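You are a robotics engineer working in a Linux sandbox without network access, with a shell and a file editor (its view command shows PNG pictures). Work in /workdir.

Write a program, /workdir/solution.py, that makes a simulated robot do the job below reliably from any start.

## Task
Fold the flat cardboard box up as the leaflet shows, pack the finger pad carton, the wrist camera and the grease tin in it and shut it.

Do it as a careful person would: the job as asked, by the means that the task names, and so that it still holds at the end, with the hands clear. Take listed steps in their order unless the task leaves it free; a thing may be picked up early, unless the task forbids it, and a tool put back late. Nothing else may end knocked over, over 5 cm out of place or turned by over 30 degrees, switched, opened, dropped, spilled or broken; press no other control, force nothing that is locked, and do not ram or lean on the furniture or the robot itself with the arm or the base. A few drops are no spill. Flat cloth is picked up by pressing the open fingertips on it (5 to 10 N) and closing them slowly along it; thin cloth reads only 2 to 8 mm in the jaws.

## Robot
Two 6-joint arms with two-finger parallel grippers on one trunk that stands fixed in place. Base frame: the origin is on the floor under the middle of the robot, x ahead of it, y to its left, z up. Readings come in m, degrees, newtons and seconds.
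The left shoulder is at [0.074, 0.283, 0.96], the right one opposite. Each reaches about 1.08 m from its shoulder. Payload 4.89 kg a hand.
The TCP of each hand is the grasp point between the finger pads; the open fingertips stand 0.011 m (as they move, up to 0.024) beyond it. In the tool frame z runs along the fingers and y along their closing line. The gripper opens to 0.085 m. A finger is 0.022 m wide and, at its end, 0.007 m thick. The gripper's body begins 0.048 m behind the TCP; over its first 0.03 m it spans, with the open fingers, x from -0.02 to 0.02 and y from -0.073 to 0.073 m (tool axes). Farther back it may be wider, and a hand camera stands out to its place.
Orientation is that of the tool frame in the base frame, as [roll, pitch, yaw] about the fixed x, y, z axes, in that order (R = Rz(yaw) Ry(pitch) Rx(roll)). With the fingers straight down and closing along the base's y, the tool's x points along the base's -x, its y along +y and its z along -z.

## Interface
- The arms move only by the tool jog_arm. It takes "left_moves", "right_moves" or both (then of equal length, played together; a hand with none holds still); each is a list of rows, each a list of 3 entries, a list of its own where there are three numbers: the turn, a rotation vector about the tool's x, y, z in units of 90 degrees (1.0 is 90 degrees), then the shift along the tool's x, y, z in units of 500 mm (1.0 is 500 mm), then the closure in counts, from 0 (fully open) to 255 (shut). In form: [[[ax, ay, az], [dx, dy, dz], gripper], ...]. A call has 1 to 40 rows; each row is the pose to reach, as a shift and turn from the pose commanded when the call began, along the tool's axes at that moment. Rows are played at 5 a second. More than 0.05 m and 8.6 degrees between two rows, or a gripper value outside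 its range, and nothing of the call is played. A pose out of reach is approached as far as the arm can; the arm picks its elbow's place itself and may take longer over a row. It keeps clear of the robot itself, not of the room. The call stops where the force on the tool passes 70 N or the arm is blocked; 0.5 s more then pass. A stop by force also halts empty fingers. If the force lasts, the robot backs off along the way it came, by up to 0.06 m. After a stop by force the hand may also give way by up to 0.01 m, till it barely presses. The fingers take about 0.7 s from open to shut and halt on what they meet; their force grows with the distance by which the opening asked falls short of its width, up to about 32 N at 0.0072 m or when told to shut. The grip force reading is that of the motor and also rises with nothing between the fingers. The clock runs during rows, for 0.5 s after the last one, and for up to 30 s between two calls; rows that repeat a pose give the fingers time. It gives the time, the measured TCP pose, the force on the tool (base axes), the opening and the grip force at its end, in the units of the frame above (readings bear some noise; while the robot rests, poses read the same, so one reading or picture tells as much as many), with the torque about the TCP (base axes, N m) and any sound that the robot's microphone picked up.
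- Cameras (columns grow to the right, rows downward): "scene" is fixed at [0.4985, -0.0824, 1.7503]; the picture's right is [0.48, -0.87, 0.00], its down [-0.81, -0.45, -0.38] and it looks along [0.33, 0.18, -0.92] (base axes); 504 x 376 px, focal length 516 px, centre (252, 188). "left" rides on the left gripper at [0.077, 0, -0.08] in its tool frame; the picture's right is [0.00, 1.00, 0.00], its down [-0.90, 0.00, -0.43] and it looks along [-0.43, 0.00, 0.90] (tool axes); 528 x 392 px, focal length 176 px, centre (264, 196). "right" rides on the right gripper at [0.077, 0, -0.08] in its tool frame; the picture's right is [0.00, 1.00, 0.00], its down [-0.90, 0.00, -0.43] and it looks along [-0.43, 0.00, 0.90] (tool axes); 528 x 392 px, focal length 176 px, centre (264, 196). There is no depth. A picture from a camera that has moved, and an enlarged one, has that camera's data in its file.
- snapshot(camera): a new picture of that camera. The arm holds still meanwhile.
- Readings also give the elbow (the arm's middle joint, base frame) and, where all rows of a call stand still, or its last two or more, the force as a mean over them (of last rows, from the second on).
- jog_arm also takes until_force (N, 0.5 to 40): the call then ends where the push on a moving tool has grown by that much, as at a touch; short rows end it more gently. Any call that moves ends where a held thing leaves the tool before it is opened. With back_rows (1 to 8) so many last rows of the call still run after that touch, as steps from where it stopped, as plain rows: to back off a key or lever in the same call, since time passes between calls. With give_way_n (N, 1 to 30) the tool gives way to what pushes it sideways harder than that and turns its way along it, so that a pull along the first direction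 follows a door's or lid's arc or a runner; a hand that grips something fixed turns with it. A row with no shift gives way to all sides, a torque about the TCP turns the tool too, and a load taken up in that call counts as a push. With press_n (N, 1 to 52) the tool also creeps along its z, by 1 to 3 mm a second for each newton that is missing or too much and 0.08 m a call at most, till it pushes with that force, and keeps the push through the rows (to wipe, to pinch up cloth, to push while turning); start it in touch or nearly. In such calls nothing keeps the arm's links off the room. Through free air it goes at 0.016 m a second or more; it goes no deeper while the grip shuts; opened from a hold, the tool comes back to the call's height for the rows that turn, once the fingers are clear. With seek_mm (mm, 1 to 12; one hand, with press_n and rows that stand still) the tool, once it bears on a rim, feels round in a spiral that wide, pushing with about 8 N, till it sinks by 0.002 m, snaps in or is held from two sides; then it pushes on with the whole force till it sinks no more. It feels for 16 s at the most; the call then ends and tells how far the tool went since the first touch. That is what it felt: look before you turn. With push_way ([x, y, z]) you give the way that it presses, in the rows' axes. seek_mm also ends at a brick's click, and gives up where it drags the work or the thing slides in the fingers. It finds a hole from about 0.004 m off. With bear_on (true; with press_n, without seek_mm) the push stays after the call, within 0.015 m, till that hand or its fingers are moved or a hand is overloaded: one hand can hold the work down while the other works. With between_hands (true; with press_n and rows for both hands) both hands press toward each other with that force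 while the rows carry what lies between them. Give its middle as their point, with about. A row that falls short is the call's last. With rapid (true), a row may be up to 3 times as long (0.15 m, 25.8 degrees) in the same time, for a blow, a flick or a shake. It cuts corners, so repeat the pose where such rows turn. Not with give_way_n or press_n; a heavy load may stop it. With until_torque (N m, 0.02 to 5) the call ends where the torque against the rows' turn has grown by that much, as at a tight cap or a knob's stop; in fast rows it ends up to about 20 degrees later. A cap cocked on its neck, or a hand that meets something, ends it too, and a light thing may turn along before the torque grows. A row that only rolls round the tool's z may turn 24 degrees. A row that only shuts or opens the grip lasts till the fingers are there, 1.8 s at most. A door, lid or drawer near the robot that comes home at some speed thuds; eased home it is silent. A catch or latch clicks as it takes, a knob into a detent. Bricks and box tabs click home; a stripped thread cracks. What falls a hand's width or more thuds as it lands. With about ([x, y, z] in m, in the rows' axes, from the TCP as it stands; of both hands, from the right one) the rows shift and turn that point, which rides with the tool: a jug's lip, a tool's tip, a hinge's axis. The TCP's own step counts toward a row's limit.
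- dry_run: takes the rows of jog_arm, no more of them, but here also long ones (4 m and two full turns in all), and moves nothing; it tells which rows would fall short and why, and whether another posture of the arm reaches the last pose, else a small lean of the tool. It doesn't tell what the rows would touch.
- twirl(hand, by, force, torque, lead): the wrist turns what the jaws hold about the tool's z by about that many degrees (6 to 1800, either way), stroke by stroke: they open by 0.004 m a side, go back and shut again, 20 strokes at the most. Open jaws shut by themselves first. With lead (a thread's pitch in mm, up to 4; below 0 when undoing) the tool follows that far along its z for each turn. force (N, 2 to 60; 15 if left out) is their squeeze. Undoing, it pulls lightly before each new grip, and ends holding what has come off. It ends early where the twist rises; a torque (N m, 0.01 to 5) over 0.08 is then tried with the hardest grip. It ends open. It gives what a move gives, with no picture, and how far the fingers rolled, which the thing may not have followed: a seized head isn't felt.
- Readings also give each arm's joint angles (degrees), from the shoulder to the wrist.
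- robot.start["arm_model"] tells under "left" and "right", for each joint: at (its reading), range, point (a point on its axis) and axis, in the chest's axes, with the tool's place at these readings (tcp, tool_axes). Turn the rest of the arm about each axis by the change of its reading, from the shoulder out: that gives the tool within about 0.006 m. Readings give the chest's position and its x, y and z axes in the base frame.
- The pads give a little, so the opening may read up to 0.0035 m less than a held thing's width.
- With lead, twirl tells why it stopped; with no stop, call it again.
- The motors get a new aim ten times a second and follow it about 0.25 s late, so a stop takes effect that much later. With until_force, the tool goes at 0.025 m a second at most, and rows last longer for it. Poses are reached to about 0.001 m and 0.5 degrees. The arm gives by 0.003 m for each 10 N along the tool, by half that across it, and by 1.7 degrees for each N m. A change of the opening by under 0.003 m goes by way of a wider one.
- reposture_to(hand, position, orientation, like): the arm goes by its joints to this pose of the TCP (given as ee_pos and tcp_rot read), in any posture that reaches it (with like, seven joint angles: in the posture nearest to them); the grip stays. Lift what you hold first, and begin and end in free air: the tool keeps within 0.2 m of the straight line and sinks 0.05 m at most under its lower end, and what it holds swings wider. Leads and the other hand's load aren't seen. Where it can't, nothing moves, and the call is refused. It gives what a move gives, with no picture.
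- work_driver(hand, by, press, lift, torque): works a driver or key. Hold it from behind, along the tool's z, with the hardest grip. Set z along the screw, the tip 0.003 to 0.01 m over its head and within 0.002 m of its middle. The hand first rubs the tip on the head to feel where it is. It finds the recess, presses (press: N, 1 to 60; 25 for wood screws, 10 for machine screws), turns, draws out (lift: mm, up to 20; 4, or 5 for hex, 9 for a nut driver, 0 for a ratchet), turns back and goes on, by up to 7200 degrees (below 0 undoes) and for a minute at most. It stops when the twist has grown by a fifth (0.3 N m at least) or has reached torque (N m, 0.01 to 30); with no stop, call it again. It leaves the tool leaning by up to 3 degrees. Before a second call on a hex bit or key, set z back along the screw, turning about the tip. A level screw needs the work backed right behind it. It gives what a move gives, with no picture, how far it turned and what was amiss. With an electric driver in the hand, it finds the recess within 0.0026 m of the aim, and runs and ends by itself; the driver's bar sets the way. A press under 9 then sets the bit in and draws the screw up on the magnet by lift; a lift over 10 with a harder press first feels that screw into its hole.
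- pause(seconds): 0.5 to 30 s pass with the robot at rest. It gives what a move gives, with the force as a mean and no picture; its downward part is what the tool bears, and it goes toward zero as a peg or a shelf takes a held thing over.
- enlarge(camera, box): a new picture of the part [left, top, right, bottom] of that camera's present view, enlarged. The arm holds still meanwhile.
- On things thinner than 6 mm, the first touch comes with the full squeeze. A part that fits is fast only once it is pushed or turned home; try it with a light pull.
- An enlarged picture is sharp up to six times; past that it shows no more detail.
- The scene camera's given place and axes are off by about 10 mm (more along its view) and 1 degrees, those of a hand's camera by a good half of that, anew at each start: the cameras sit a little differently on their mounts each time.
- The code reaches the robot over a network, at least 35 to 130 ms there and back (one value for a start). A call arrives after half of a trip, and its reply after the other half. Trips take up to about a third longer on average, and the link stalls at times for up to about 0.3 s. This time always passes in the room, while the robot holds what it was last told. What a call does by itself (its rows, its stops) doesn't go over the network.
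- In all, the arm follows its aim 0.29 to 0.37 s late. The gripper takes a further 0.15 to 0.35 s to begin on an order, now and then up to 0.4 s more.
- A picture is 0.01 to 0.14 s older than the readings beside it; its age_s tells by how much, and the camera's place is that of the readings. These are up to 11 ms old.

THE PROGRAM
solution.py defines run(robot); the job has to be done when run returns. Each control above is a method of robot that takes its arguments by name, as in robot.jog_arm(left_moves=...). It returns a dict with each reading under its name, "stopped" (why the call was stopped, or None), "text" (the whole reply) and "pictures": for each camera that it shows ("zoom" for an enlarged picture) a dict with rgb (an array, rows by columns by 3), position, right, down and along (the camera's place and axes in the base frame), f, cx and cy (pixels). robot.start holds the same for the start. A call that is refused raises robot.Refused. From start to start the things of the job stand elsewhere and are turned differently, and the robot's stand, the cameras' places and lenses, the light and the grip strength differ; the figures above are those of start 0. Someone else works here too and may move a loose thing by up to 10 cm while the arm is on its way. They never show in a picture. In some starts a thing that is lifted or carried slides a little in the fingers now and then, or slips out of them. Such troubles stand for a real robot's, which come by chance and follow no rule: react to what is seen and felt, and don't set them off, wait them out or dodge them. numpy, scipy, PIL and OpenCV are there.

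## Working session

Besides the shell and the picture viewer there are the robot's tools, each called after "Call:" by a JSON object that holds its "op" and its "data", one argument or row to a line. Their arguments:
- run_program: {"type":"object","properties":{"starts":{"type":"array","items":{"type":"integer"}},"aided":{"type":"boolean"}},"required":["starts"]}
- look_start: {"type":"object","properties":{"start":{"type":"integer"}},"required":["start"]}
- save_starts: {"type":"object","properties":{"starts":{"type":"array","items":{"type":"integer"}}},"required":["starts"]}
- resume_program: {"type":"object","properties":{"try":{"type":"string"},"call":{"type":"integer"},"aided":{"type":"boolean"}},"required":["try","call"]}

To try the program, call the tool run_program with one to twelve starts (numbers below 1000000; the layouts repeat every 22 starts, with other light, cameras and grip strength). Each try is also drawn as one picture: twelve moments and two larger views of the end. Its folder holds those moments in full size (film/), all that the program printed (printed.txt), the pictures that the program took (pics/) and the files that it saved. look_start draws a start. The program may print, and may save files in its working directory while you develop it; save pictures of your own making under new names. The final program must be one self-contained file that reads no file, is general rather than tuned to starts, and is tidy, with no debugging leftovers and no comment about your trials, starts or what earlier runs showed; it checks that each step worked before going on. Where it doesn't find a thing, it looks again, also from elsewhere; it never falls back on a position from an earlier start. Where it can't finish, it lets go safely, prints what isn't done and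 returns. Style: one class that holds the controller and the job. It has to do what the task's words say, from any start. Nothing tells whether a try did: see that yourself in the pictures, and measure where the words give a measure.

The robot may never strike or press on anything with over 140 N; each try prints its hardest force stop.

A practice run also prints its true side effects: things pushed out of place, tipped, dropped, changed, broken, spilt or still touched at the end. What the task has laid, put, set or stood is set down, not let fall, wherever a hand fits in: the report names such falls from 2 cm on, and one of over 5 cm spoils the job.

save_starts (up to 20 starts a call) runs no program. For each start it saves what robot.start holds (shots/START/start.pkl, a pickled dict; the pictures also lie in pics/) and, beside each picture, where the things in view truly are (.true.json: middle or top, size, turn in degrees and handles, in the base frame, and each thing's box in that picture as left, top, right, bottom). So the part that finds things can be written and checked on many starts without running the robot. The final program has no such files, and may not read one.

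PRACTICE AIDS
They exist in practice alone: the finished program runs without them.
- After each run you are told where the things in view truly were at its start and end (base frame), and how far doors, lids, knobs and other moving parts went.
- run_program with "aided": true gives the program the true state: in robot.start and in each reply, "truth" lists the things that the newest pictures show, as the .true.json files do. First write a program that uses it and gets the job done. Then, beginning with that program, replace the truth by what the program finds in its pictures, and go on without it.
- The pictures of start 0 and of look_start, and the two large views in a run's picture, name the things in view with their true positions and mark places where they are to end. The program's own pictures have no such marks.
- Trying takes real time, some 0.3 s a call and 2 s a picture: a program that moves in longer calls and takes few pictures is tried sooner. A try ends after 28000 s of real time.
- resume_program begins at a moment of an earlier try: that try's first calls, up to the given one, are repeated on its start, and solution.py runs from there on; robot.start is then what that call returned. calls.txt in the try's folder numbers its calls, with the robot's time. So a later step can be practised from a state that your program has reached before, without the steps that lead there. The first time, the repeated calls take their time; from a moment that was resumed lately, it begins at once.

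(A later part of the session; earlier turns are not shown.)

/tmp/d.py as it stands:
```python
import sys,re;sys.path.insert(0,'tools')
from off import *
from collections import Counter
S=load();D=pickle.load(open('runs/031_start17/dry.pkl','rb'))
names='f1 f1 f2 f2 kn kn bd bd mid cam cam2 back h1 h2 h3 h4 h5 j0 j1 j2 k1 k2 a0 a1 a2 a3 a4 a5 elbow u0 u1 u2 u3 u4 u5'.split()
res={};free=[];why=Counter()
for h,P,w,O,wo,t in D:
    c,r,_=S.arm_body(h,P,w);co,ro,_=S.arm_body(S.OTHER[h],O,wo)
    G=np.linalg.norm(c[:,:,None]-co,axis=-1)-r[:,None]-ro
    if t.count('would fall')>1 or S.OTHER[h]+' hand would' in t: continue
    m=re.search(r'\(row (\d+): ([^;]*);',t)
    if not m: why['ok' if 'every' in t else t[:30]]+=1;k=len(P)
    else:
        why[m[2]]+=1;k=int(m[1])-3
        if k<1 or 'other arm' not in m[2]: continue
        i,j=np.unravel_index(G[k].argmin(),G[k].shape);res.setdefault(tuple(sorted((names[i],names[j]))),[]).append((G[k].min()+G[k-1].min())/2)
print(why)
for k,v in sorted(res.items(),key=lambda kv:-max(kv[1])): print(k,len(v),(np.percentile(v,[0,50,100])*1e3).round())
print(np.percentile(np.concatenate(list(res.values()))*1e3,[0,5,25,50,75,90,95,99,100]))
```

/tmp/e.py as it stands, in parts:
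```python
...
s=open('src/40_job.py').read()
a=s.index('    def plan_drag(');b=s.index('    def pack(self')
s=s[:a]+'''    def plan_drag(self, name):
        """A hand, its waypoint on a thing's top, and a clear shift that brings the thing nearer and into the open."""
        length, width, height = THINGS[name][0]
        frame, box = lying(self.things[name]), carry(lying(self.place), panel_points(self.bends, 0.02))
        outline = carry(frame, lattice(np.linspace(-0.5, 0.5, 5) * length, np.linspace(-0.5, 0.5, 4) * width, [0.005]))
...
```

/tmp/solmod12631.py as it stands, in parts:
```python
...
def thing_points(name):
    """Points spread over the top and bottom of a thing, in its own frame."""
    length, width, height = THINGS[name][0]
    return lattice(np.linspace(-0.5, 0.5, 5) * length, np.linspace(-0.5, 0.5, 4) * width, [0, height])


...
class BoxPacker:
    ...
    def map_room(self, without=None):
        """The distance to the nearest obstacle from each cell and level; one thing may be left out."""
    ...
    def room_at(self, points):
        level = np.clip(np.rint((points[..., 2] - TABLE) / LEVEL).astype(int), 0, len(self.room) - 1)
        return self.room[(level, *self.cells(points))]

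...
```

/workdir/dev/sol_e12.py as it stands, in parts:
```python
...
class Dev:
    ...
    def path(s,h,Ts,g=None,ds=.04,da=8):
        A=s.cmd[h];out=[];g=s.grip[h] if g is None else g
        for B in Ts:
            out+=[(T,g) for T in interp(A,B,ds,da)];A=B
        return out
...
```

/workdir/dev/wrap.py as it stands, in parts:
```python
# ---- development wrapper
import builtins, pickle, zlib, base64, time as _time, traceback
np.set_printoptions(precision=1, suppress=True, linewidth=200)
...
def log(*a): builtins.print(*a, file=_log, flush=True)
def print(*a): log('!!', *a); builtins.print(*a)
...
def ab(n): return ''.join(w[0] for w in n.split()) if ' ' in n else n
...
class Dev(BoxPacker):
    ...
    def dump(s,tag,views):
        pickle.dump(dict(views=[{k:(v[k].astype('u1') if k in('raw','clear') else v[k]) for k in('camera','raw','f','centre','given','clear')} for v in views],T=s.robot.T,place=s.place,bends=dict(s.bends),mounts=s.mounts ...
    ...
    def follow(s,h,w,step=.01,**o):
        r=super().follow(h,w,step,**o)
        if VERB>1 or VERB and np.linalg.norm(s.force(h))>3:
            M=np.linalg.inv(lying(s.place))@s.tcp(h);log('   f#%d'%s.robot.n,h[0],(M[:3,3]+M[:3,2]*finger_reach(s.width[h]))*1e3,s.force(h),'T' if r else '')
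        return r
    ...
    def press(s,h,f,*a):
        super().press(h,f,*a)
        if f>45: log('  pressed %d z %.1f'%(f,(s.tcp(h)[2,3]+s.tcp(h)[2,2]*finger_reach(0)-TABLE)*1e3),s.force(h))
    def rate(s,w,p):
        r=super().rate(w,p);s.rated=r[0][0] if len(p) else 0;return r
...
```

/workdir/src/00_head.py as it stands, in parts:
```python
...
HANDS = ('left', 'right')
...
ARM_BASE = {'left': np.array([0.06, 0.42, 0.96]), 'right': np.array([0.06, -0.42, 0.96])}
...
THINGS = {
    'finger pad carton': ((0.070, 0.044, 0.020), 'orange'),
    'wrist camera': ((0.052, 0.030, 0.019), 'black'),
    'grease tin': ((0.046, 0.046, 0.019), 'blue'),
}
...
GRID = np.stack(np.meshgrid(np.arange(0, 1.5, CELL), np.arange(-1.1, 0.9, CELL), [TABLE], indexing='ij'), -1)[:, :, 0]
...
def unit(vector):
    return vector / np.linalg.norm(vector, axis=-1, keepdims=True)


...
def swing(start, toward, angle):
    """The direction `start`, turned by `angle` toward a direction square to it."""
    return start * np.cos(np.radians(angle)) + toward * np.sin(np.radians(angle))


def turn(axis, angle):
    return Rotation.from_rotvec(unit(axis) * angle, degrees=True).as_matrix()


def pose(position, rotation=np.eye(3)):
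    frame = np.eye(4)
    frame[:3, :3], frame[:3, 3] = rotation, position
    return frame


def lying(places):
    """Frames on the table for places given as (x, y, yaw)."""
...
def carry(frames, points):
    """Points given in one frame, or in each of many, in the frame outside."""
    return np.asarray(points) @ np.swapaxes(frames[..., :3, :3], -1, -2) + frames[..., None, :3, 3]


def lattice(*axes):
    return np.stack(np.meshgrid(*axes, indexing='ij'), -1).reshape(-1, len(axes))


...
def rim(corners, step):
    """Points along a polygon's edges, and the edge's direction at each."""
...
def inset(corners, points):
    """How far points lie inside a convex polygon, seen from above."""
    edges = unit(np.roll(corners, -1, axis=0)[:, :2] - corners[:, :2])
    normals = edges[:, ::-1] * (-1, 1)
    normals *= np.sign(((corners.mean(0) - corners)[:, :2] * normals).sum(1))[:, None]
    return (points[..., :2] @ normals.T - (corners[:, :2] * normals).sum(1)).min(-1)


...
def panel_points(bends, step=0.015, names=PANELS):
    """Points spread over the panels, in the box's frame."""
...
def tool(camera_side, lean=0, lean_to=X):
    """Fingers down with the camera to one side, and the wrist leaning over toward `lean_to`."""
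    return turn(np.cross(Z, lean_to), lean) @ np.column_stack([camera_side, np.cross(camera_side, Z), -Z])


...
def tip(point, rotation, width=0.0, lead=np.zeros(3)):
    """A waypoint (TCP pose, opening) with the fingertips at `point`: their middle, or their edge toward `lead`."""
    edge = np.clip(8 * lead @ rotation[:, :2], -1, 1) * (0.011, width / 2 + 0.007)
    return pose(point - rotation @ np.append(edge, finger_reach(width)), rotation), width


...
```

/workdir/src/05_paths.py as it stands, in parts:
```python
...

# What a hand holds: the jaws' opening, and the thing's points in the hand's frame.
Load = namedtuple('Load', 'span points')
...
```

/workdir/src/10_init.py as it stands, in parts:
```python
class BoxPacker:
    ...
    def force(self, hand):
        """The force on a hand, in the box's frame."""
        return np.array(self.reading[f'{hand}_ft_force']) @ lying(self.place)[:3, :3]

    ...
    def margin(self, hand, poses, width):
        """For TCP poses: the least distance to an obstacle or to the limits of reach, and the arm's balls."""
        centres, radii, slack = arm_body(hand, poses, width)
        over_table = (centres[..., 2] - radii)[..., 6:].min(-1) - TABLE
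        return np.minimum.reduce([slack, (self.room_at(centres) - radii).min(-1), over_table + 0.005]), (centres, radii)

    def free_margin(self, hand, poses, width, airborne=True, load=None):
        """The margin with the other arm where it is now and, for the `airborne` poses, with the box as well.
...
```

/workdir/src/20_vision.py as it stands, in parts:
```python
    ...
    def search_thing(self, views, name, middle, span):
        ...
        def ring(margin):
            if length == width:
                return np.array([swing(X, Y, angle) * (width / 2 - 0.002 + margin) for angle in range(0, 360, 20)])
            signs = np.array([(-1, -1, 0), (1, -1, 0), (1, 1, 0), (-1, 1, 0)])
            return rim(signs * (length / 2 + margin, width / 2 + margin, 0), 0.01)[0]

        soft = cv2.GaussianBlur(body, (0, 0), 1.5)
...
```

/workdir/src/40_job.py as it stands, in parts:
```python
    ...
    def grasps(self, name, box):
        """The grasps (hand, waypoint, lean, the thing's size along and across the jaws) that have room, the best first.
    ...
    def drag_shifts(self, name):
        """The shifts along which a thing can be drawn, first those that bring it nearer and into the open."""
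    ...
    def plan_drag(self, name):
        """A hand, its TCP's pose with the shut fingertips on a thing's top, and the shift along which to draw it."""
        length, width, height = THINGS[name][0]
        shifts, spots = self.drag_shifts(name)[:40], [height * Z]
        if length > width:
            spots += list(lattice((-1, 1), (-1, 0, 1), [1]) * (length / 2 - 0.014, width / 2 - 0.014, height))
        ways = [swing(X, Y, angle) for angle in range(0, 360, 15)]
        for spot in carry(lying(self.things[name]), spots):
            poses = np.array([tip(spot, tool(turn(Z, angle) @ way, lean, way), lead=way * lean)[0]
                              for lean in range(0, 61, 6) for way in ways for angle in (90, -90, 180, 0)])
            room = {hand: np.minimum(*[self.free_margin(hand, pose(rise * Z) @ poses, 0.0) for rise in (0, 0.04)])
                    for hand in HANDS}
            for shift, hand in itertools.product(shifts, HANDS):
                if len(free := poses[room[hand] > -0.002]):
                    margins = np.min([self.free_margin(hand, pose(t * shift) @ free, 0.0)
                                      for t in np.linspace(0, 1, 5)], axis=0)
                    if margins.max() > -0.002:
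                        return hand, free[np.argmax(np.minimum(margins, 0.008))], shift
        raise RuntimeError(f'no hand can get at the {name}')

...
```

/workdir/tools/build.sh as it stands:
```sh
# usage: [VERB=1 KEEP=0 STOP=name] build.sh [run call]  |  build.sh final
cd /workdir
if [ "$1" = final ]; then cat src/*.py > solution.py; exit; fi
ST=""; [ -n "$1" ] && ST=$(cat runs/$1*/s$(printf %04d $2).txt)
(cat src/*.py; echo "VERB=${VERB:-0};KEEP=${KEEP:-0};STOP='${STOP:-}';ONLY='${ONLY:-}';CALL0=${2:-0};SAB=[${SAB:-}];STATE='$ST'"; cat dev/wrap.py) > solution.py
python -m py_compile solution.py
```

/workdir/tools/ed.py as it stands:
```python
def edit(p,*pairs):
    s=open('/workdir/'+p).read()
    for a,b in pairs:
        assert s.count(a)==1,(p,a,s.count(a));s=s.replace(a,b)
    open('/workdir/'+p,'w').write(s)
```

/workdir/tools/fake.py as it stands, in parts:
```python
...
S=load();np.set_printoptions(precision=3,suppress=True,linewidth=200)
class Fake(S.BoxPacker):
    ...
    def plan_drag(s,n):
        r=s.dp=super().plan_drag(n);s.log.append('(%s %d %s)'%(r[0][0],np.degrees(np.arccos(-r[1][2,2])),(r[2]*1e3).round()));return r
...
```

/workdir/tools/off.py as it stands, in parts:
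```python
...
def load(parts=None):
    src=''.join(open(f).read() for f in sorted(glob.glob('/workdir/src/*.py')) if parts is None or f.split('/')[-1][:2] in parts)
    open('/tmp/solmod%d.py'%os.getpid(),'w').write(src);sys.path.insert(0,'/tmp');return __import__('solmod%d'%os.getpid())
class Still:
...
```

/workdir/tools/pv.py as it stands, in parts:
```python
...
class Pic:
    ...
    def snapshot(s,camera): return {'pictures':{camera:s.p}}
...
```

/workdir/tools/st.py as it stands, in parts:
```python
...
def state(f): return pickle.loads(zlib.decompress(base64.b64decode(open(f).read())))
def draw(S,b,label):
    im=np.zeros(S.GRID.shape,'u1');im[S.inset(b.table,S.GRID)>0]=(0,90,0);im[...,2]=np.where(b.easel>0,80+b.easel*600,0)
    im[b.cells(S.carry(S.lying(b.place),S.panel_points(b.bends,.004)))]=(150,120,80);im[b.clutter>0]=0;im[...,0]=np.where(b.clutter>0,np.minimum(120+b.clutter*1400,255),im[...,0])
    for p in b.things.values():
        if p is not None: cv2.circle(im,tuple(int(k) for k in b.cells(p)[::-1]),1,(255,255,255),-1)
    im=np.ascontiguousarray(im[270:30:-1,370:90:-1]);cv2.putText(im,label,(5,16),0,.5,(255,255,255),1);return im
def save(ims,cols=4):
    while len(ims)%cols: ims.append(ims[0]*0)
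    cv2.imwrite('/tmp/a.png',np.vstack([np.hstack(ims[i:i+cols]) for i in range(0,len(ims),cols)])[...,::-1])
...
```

```bash
cd /workdir && cat > tools/mc.py <<'E'
"mc.py part: which displaced things can be got at (saved states of runs 039, 040)"
import sys,re;sys.path.insert(0,'/workdir/tools')
from fake import *
from st import state
def states():
    out={}
    for d in sorted(glob.glob('runs/039_*')+glob.glob('runs/040_*')):
        m=re.search(r'^packing.*#(\d+)',open(d+'/log.txt').read(),re.M)
        out[int(d.split('start')[1])%22]='%s/s%04d.txt'%(d,int(m[1]))
    return out
def mk(f):
    r=Still(17);r.Refused=KeyboardInterrupt;b=Fake(r);b.log=[];b.start_n=17;b.n=0;b.worst=np.ones(2)
    b.__dict__.update(state(f));b.tries.clear()
    for h in S.HANDS:
        b.reading=dict(b.reading);g=S.pose(S.ARM_BASE[h]+(0.4,0,0.14),S.tool(-S.X));b.aim[h]=g
        b.reading[h+'_ee_pos']=g[:3,3];b.reading[h+'_tcp_rot']=Rot.from_matrix(g[:3,:3]).as_euler('xyz',degrees=True)
    for n,p in b.things.items():
        if p is not None: b.clutter[np.linalg.norm(S.GRID[...,:2]-p[:2],axis=-1)<S.THINGS[n][0][0]/2+.015]=0
    b.map_room();return b
def reach(p): return min(np.linalg.norm(p[:2]-a[:2]) for a in S.ARM_BASE.values())
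def cases(lay,b,N=16):
    g=np.random.default_rng(lay);box=S.carry(S.lying(b.place),S.panel_points(b.bends,.02))
    for n,p in list(b.things.items()):
        if p is None: continue
        b.map_room(without=n);k=0;out=[]
        for _ in range(300):
            q=p+S.swing(S.X,S.Y,g.uniform(0,360))*g.uniform(.05,.1);o=S.carry(S.lying(q),S.thing_points(n)[::2])
            if S.inset(b.table,o).min()<.01 or b.room_at(o).min()<.006 or np.linalg.norm((o[:,None]-box)[...,:2],axis=-1).min()<.015: continue
            out.append(q)
            if len(out)==N: break
        for q in out: yield n,p,q
def judge(b,n,q):
    old=b.things[n];b.things[n]=q;b.tries['packing the '+n]=1;b.map_room(without=n)
    try:
        if b.grasps(n,S.panel_points(b.bends,.008)): return 'g'
        b.plan_drag(n);return 'd'
    except RuntimeError: return 'X'
    finally: b.things[n]=old
if __name__=='__main__':
    res=[]
    for lay,f in sorted(states().items())[int(sys.argv[1])::2]:
        b=mk(f);t=time.time();line={}
        for n,p,q in list(cases(lay,b)):
            r=judge(b,n,q);res.append((lay,n,q,r));line.setdefault('%s %.3f'%(n[0],reach(p)),[]).append(r if r!='X' else '[%d]'%(reach(q)*1e3))
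        print(lay,' | '.join(k+' '+''.join(v) for k,v in line.items()),'%ds'%(time.time()-t),flush=True)
        pickle.dump(res,open('/tmp/mc%s.pkl'%sys.argv[1],'wb'))
E
cat tools/off.py | head -30; export OMP_NUM_THREADS=1 OPENBLAS_NUM_THREADS=1; (timeout 3000 python tools/mc.py 0 > /tmp/m0 2>&1 &); (timeout 3000 python tools/mc.py 1 > /tmp/m1 2>&1 &); sleep 400; cat /tmp/m0 /tmp/m1
```

```text
import os,sys,pickle,time,glob,json,numpy as np,cv2
sys.path.insert(0,'/workdir/tools')
from top import truth
def load(parts=None):
    src=''.join(open(f).read() for f in sorted(glob.glob('/workdir/src/*.py')) if parts is None or f.split('/')[-1][:2] in parts)
    open('/tmp/solmod%d.py'%os.getpid(),'w').write(src);sys.path.insert(0,'/tmp');return __import__('solmod%d'%os.getpid())
class Still:
    def __init__(s,n): s.start=pickle.load(open(f'/workdir/shots/{n}/start.pkl','rb'))
    def snapshot(s,camera): return s.start
def true_place(T):
    T={k.replace('flat cardboard box','').strip() or 'box':v for k,v in T.items()}
    P={'left side':(-.0915,0),'right side':(.0915,0),'back wall':(0,.0865),'front wall':(0,-.0865)}
    a=[(0,0)];b=[T['box']['centre'][:2]]
    for k,v in P.items():
        if k in T: a.append(v);b.append(T[k]['pivot'][:2])
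    flat=lambda *n:all(k in T and abs(T[k]['now'])<1.5 for k in n)
    if flat('back wall','lid flap','lid'): a.append((0,.3025));b.append(T['lid flap']['pivot'][:2])
    if flat('back wall','lid'):
        for k,x in(('left lid wing',-.087),('right lid wing',.087)):
            if k in T: a.append((x,.2211));b.append(T[k]['pivot'][:2])
    a=np.array(a)@[1,1j];b=np.array(b)@[1,1j];r=((b-b.mean())*np.conj(a-a.mean())).sum()
    r=r/abs(r) if len(a)>1 else np.exp(1j*np.radians(T['box']['yaw']));c=b.mean()-r*a.mean()
    return np.array([c.real,c.imag,np.degrees(np.angle(r))])
0 f 1.001 ggdgggggdggg[1095]ggg | w 1.010 gggg[1096]gggdgggggd[1102] | g 0.873 gggggggggggggggg 85s
2 f 0.799 gggggggggggggggg | w 1.043 [1089]dg[1089][1102]dg[1130][1095]dgd[1096]d[1102]g | g 0.877 gggggggggggggggg 137s
4 f 1.036 [1093]ddddg[1097][1118]dgg[1095]gggd | w 0.779 gggggggggggggggg | g 0.892 gggggggggggggggg 112s
6 f 0.776 gggggggggggggggg | w 0.809 gggggggggggggggg | g 0.896 gggggggggggggggg 39s
1 f 0.967 gggggggggggggggg | w 0.917 gggggggggggggggg | g 0.855 gggggggggggggggg 41s
3 f 0.977 ddggggggggdggggg | w 0.853 gggggggggggggggg | g 1.059 [1106]gg[1136][1071]ggg[1112]g[1107][1109]g[1120][1114][1137] 61s
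5 f 0.709 gggggggggggggggg | w 0.877 gggggggggggggggg | g 0.927 gggggggggggggggg 38s
7 f 0.826 gggggggggggggggg | w 0.755 gggggggggggggggg | g 0.943 gggggggggggggggg 39s
9 f 0.870 gggggggggggggggg | w 0.777 gggggggggggggggg | g 0.720 gggggggggggggggg 41s
11 f 0.956 ggggggggggdggggg | w 0.764 gggggggggggggggg | g 0.848 gggggggggggggggg 45s
13 f 0.591 gggggggggggggggg | w 0.536 gggggggggggggggg | g 0.428 gggggggggggggggg 43s
15 f 0.801 gggggggggggggggg | w 0.845 gggggggggggggggg | g 0.719 gggggggggggggggg 45s
```

```bash
cd /workdir && sleep 120; cat /tmp/m0 /tmp/m1 | tail -14 | cut -c1-150; cat > /tmp/t1.py <<'E'
import sys;sys.path.insert(0,'/workdir/tools')
from mc import *
b=mk(states()[3]);n='grease tin';print(b.ball,b.things,b.place)
b.things[n]=np.array([1.103,-.193,0]);b.map_room(without=n)
print('shifts',len(b.drag_shifts(n)),b.drag_shifts(n)[:5])
ways=[S.swing(S.X,S.Y,a) for a in range(0,360,15)]
for off in [(0,0)]+[tuple(.011*S.swing(S.X,S.Y,a)[:2]) for a in range(0,360,45)]:
    spot=np.array([1.103+off[0],-.193+off[1],.759]);opts=[(l,k,a) for l in range(0,73,3) for k in range(24) for a in (90,-90,180,0)]
    poses=np.array([S.tip(spot,S.tool(S.turn(S.Z,a)@ways[k],l,ways[k]),lead=ways[k]*l)[0] for l,k,a in opts])
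    m=b.free_margin('right',poses,0.);i=m.argmax();print(np.array(off)*1e3,'%.1f'%(m[i]*1e3),opts[i][0],opts[i][1]*15,opts[i][2])
from st import draw,save
save([draw(S,b,'3')],1)
E
python /tmp/t1.py
```

```text
8 f 0.855 gggggggggggggggg | w 0.754 gggggggggggggggg | g 1.005 ggggggdggggggggg 40s
10 f 0.886 gggggggggggggggg | w 0.765 gggggggggggggggg | g 0.997 ggg[1083]gg[1083]ggggggggg 40s
12 f 0.958 gdgggdgggggdgggg | w 0.732 gggggggggggggggg | g 0.948 gggggggggggggggg 45s
1 f 0.967 gggggggggggggggg | w 0.917 gggggggggggggggg | g 0.855 gggggggggggggggg 41s
3 f 0.977 ddggggggggdggggg | w 0.853 gggggggggggggggg | g 1.059 [1106]gg[1136][1071]ggg[1112]g[1107][1109]g[1120][1114][1137] 61s
5 f 0.709 gggggggggggggggg | w 0.877 gggggggggggggggg | g 0.927 gggggggggggggggg 38s
7 f 0.826 gggggggggggggggg | w 0.755 gggggggggggggggg | g 0.943 gggggggggggggggg 39s
9 f 0.870 gggggggggggggggg | w 0.777 gggggggggggggggg | g 0.720 gggggggggggggggg 41s
11 f 0.956 ggggggggggdggggg | w 0.764 gggggggggggggggg | g 0.848 gggggggggggggggg 45s
13 f 0.591 gggggggggggggggg | w 0.536 gggggggggggggggg | g 0.428 gggggggggggggggg 43s
15 f 0.801 gggggggggggggggg | w 0.845 gggggggggggggggg | g 0.719 gggggggggggggggg 45s
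17 f 0.865 gggggggggggggggg | w 0.808 gggggggggggggggg | g 0.953 gggggggggggggggg 39s
19 f 0.625 gggggggggggggggg | w 0.438 gggggggggggggggg | g 0.585 gggggggggggggggg 40s
21 f 0.746 gggggggggggggggg | w 0.943 ggggggggggdggggg | g 0.913 gggggggggggggggg 44s
[ 1.016 -0.238  0.74 ] {'finger pad carton': array([ 0.977, -0.082, 67.5  ]), 'wrist camera': array([ 0.899, -0.266, 56.25 ]), 'grease tin': array([ 1.083, -0.146, -3.75 ])} [ 0.674  0.06  53.953]
shifts 59 [[-0.087  0.05   0.   ]
 [-0.035  0.061  0.   ]
 [-0.071  0.071  0.   ]
 [-0.049  0.049  0.   ]
 [-0.061  0.035  0.   ]]
[0. 0.] -6.5 45 180 0
[11.  0.] -10.3 48 180 -90
[7.778 7.778] -7.8 51 180 0
[ 0. 11.] -2.4 51 180 0
[-7.778  7.778] 1.4 45 180 90
[-11.   0.] -1.9 57 165 -90
[-7.778 -7.778] -1.8 45 180 0
[ -0. -11.] -4.8 42 195 180
[ 7.778 -7.778] -12.2 45 180 0
```

```bash
cd /workdir && python - <<'E'
import sys;sys.path.insert(0,'tools')
from ed import edit
edit('src/40_job.py',("""        shifts, spots = self.drag_shifts(name)[:40], [height * Z]
        if length > width:
            spots += list(lattice((-1, 1), (-1, 0, 1), [1]) * (length / 2 - 0.014, width / 2 - 0.014, height))
""","""        shifts = self.drag_shifts(name)[:40]
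        spots = lattice((0, -1, 1), (0, -1, 1), [1]) * (length / 2 - 0.014, width / 2 - 0.014, height)
"""))
E
cat > /tmp/t1.py <<'E'
import sys;sys.path.insert(0,'/workdir/tools')
from mc import *
bs={}
for lay,n,q,r in pickle.load(open('/tmp/mc0.pkl','rb'))+pickle.load(open('/tmp/mc1.pkl','rb'))+[(3,'grease tin',np.array([1.103,-.193,-3.75]),'X')]:
    if r=='X' and reach(q)<1.11:
        if lay not in bs: bs[lay]=mk(states()[lay])
        b=bs[lay];b.log=[];t=time.time();print(lay,n[0],'%.0f'%(reach(q)*1e3),judge(b,n,q),b.log,'%.0fs'%(time.time()-t),flush=True)
E
cat /tmp/m0 | tail -4 | cut -c1-150; python /tmp/t1.py
```

```text
8 f 0.855 gggggggggggggggg | w 0.754 gggggggggggggggg | g 1.005 ggggggdggggggggg 40s
10 f 0.886 gggggggggggggggg | w 0.765 gggggggggggggggg | g 0.997 ggg[1083]gg[1083]ggggggggg 40s
12 f 0.958 gdgggdgggggdgggg | w 0.732 gggggggggggggggg | g 0.948 gggggggggggggggg 45s
14 f 0.914 gggggggggggdggdg | w 1.004 gdgggggdgdgdg[1094]gg | g 0.939 gggggggggggggggg 58s
0 f 1096 X [] 14s
0 w 1097 X [] 14s
0 w 1103 X [] 17s
2 w 1090 X [] 16s
2 w 1089 X [] 16s
2 w 1102 X [] 15s
2 w 1096 X [] 15s
2 w 1096 X [] 18s
2 w 1102 X [] 14s
4 f 1094 X [] 14s
4 f 1097 X [] 14s
4 f 1095 X [] 14s
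10 g 1084 d ['(r 53 [-156.  -90.   -0.])'] 5s
10 g 1083 d ['(r 53 [-232.  -62.   -0.])'] 8s
14 w 1095 X [] 14s
3 g 1107 X [] 15s
3 g 1072 X [] 14s
3 g 1107 X [] 16s
3 g 1110 X [] 16s
3 g 1067 d ['(r 42 [-87.  50.   0.])'] 8s
```

```bash
cd /workdir && cat > /tmp/t2.py <<'E'
import sys;sys.path.insert(0,'/workdir/tools')
from mc import *
b=mk(states()[13]);b.room[:]=1
for lean in range(42,85,6):
    best=(0,)
    for k in range(120,240,5):
      way=S.swing(S.X,S.Y,k)
      for a in (90,-90,180,0):
        d=np.arange(1.0,1.12,.001)
        poses=np.array([S.tip(np.array([.06+x,-.42,.759]),S.tool(S.turn(S.Z,a)@way,lean,way),lead=way)[0] for x in d])
        ok=b.margin('right',poses,0.)[0]>-.002
        if ok.any() and d[ok].max()>best[0]: best=(d[ok].max(),k,a)
    print(lean,best)
r=Still(0).start['arm_model']['right'];print(r)
E
python /tmp/t2.py; cat tools/kin.py | head -40 | cut -c1-220
```

```text
42 (np.float64(1.063999999999993), 180, 90)
48 (np.float64(1.0749999999999917), 180, 90)
54 (np.float64(1.080999999999991), 180, 90)
60 (np.float64(1.0839999999999907), 180, 90)
66 (np.float64(1.0389999999999957), 220, 180)
72 (np.float64(1.0039999999999996), 235, 180)
78 (0,)
84 (0,)
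{'at': [3.44, 18.6, 0.0, 92.06, 110.67, 90.0, 3.45], 'range': [[-170.0, 170.0], [-95.0, 112.0], [0.0, 0.0], [2.0, 164.0], [-66.0, 273.0], [-170.0, 170.0], [-175.0, 175.0]], 'point': [[0.06, -0.42, 0.0], [0.0517, -0.2823, 0.0], [0.0517, -0.2823, 0.0], [0.1949, -0.4049, 0.4028], [0.561, -0.3829, 0.2645], [0.5534, -0.2561, 0.2645], [0.6532, -0.2501, 0.1645]], 'axis': [[0.0, 0.0, 1.0], [-0.06, 0.9982, 0.0], [0.0, 0.0, 0.0], [-0.06, 0.9982, 0.0], [0.06, -0.9982, 0.0], [-0.9982, -0.06, -0.0002], [0.0002, 0.0001, -1.0]], 'slides': [False, False, False, False, False, False, False], 'tcp': [0.6533, -0.2501, 0.0225], 'tool_axes': [[-1.0, 0.0001, -0.0002], [0.0001, 1.0, 0.0001], [0.0002, 0.0001, -1.0]]}
import numpy as np
Z=np.array([0,0,1.])
def chain(h,T):
    sg=1 if h=='left' else -1;b=np.array([.06,.42*sg,.96]);z=T[...,:3,2];W=T[...,:3,3]-.242*z;d=W-b
    r=np.hypot(d[...,0],d[...,1]);phi=np.arctan2(d[...,1],d[...,0])+sg*np.arcsin(np.clip(.134/r,0,1))
    f=np.stack([np.cos(phi),np.sin(phi),0*phi],-1);m=sg*np.stack([np.sin(phi),-np.cos(phi),0*phi],-1)
    a=sg*np.cross(m,z);a/=np.linalg.norm(a,axis=-1,keepdims=True)
    P=W-.1*a;u=((P-b)*f).sum(-1);v=(P-b)[...,2];D=np.hypot(u,v)
    q4=np.arccos(np.clip((D**2-.425**2-.392**2)/(2*.425*.392),-1,1))
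    q2=np.arctan2(u,v)-np.arctan2(.392*np.sin(q4),.425+.392*np.cos(q4))
    E=b+.425*(np.sin(q2)[...,None]*f+np.cos(q2)[...,None]*Z)
    q7=np.degrees(np.arctan2((T[...,:3,1]*a).sum(-1),-(T[...,:3,0]*a).sum(-1)))
    return dict(b=b,f=f,m=m,a=a,W=W,P=P,E=E,D=D,q1=-sg*np.degrees(phi),q2=np.degrees(q2),q4=np.degrees(q4),q7=q7)
HAND=np.array([[0,0,.013,.013],[0,0,-.01,.018],[0,.018,-.036,.021],[0,-.018,-.036,.021],[0,.042,-.068,.024],[0,-.042,-.068,.024],[0,0,-.075,.03],[0,0,-.115,.043],[0,0,-.16,.043],[0,0,-.2,.046],[0,0,-.25,.056],[.08,0,-.08
def balls(h,T):
    c=chain(h,T);H=HAND[:,:3]@T[:3,:3].T+T[:3,3];P,W,E,m,b=[c[k] for k in'PWEmb'];K=P-.127*m;E0=E+.007*m
    A=[P,(P+W)/2,(P+K)/2]+[K+(E0-K)*t for t in np.linspace(0,1,7)]+[b+.138*m+(E-b)*t for t in np.linspace(0,1,6)]
    return np.r_[H,A],np.r_[HAND[:,3],.058,.046,.046,.058,[.046]*5,.065,[.068]*6]
```

```bash
cd /workdir && grep -n "def thing_points" -B2 -A6 src/*.py | head -20; python - <<'E'
import sys;sys.path.insert(0,'tools')
from ed import edit
edit('src/05_paths.py',('''# What a hand holds:''','''def thing_outline(name, margin=0.0):
    """Points round a thing, `margin` outside of its rim, in its own frame."""
    length, width, _ = THINGS[name][0]
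    if length == width:
        return np.array([swing(X, Y, angle) * (width / 2 + margin) for angle in range(0, 360, 20)])
    signs = np.array([(-1, -1, 0), (1, -1, 0), (1, 1, 0), (-1, 1, 0)])
    return rim(signs * (length / 2 + margin, width / 2 + margin, 0), 0.01)[0]


# What a hand holds:'''))
edit('src/20_vision.py',('''            if length == width:
                return np.array([swing(X, Y, angle) * (width / 2 - 0.002 + margin) for angle in range(0, 360, 20)])
            signs = np.array([(-1, -1, 0), (1, -1, 0), (1, 1, 0), (-1, 1, 0)])
            return rim(signs * (length / 2 + margin, width / 2 + margin, 0), 0.01)[0]
''','''            return thing_outline(name, margin - 0.002 * (length == width))
'''))
edit('src/40_job.py',('''and the shift along which to draw it."""
        length, width, height = THINGS[name][0]
        shifts = self.drag_shifts(name)[:40]
        spots = lattice((0, -1, 1), (0, -1, 1), [1]) * (length / 2 - 0.014, width / 2 - 0.014, height)
''','''and the shift along which to draw it.

        The fingertips go toward the rim only if need be, and never so near the leading edge that the thing tips."""
        top = lying(self.things[name]) @ pose(THINGS[name][0][2] * Z)
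        shifts, outline = self.drag_shifts(name), carry(top, thing_outline(name))
'''),('''        for spot in carry(lying(self.things[name]), spots):
''','''        for spot in carry(top, np.r_[[np.zeros(3)], thing_outline(name, -0.013), thing_outline(name, -0.007)]):
'''),('''            for shift, hand in itertools.product(shifts, HANDS):
''','''            steady = inset(outline, spot + 0.01 * unit(shifts)) > 0
            for shift, hand in itertools.product(shifts[steady][:40], HANDS):
'''))
E
cat > /tmp/t1.py <<'E'
import sys;sys.path.insert(0,'/workdir/tools')
from mc import *
bs={}
C=[(3,'grease tin',np.array([1.103,-.193,-3.75]),'X'),(4,'finger pad carton',np.array([1.115,-.099,124]),'X')]+pickle.load(open('/tmp/mc0.pkl','rb'))+pickle.load(open('/tmp/mc1.pkl','rb'))
for lay,n,q,r in [c for c in C if c[3]=='X' and reach(c[2])<1.11][int(sys.argv[1])::2]:
        if lay not in bs: bs[lay]=mk(states()[lay])
        b=bs[lay];b.log=[];t=time.time();print(lay,n[0],'%.0f'%(reach(q)*1e3),judge(b,n,q),b.log,'%.0fs'%(time.time()-t),flush=True)
E
export OMP_NUM_THREADS=1 OPENBLAS_NUM_THREADS=1; python /tmp/t1.py 0 > /tmp/m0 2>&1 & python /tmp/t1.py 1 > /tmp/m1 2>&1; wait; cat /tmp/m0 /tmp/m1
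```

```text
src/05_paths.py-115-
src/05_paths.py-116-
src/05_paths.py:117:def thing_points(name):
src/05_paths.py-118-    """Points spread over the top and bottom of a thing, in its own frame."""
src/05_paths.py-119-    length, width, height = THINGS[name][0]
src/05_paths.py-120-    return lattice(np.linspace(-0.5, 0.5, 5) * length, np.linspace(-0.5, 0.5, 4) * width, [0, height])
src/05_paths.py-121-
src/05_paths.py-122-
src/05_paths.py-123-# What a hand holds: the jaws' opening, and the thing's points in the hand's frame.
3 g 1067 d ['(r 48 [-87.  50.   0.])'] 13s
0 f 1096 d ['(l 48 [-135.  -36.   -0.])'] 27s
0 w 1103 X [] 35s
2 w 1089 d ['(r 53 [-99.  99.   0.])'] 25s
2 w 1096 X [] 32s
2 w 1102 X [] 34s
4 f 1097 d ['(r 53 [-97.  26.   0.])'] 28s
10 g 1084 d ['(r 53 [-156.  -90.   -0.])'] 16s
14 w 1095 X [] 33s
18 g 1089 d ['(l 53 [-29.  -8.  -0.])'] 17s
20 g 1079 d ['(l 48 [-180.    0.    0.])'] 15s
20 g 1092 d ['(l 53 [ 0. 70.  0.])'] 43s
20 g 1102 X [] 59s
3 g 1072 X [] 64s
3 g 1110 X [] 59s
4 f 1103 X [] 58s
0 w 1097 d ['(r 59 [-240.    0.    0.])'] 17s
2 w 1090 X [] 36s
2 w 1102 X [] 34s
2 w 1096 X [] 33s
4 f 1094 X [] 55s
4 f 1095 X [] 55s
10 g 1083 d ['(r 53 [-232.  -62.   -0.])'] 15s
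18 g 1091 d ['(l 53 [-43. -25.  -0.])'] 18s
18 g 1096 d ['(l 60 [-26. -15.  -0.])'] 42s
20 g 1076 d ['(l 48 [-174.   47.    0.])'] 13s
20 g 1078 d ['(l 48 [-174.   47.    0.])'] 12s
3 g 1107 X [] 58s
3 g 1107 X [] 57s
```

```bash
cd /workdir && python - <<'E'
import sys;sys.path.insert(0,'tools')
from ed import edit
edit('dev/wrap.py',('''    def rate(s,w,p):''','''    def glance(s,tag):
        s.robot.snapshot(camera='scene');T=s.robot.T
        if 'wall top' not in T: s.robot.snapshot(camera='left');s.robot.snapshot(camera='right');T=s.robot.T
        log('   g#%d'%s.robot.n,tag,' '.join('%s=%.0f'%(ab(k),T[k]['now']) for k in('wall top','inner wall','lid','back wall','lid flap') if k in T),*[s.force(h) for h in HANDS])
    def press_wall(s,h,w,f):
        super().press_wall(h,w,f);s.glance('press %s %s'%(f,s.heard.count('click')))
    shutting=False
    def shut(s,*a):
        s.shutting=True
        try: super().shut(*a)
        finally: s.shutting=False
    def rate(s,w,p):'''),('''        r=super().follow(h,w,step,**o)
''','''        r=super().follow(h,w,step,**o)
        if s.shutting: s.glance(h[0])
'''),('''        if f>45: log(''','''        if f>19 and sys._getframe(1).f_code.co_name=='press_wall': log('''),('import builtins,','import sys, builtins,'))
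E
sh tools/build.sh
```

```text
(no output)
```

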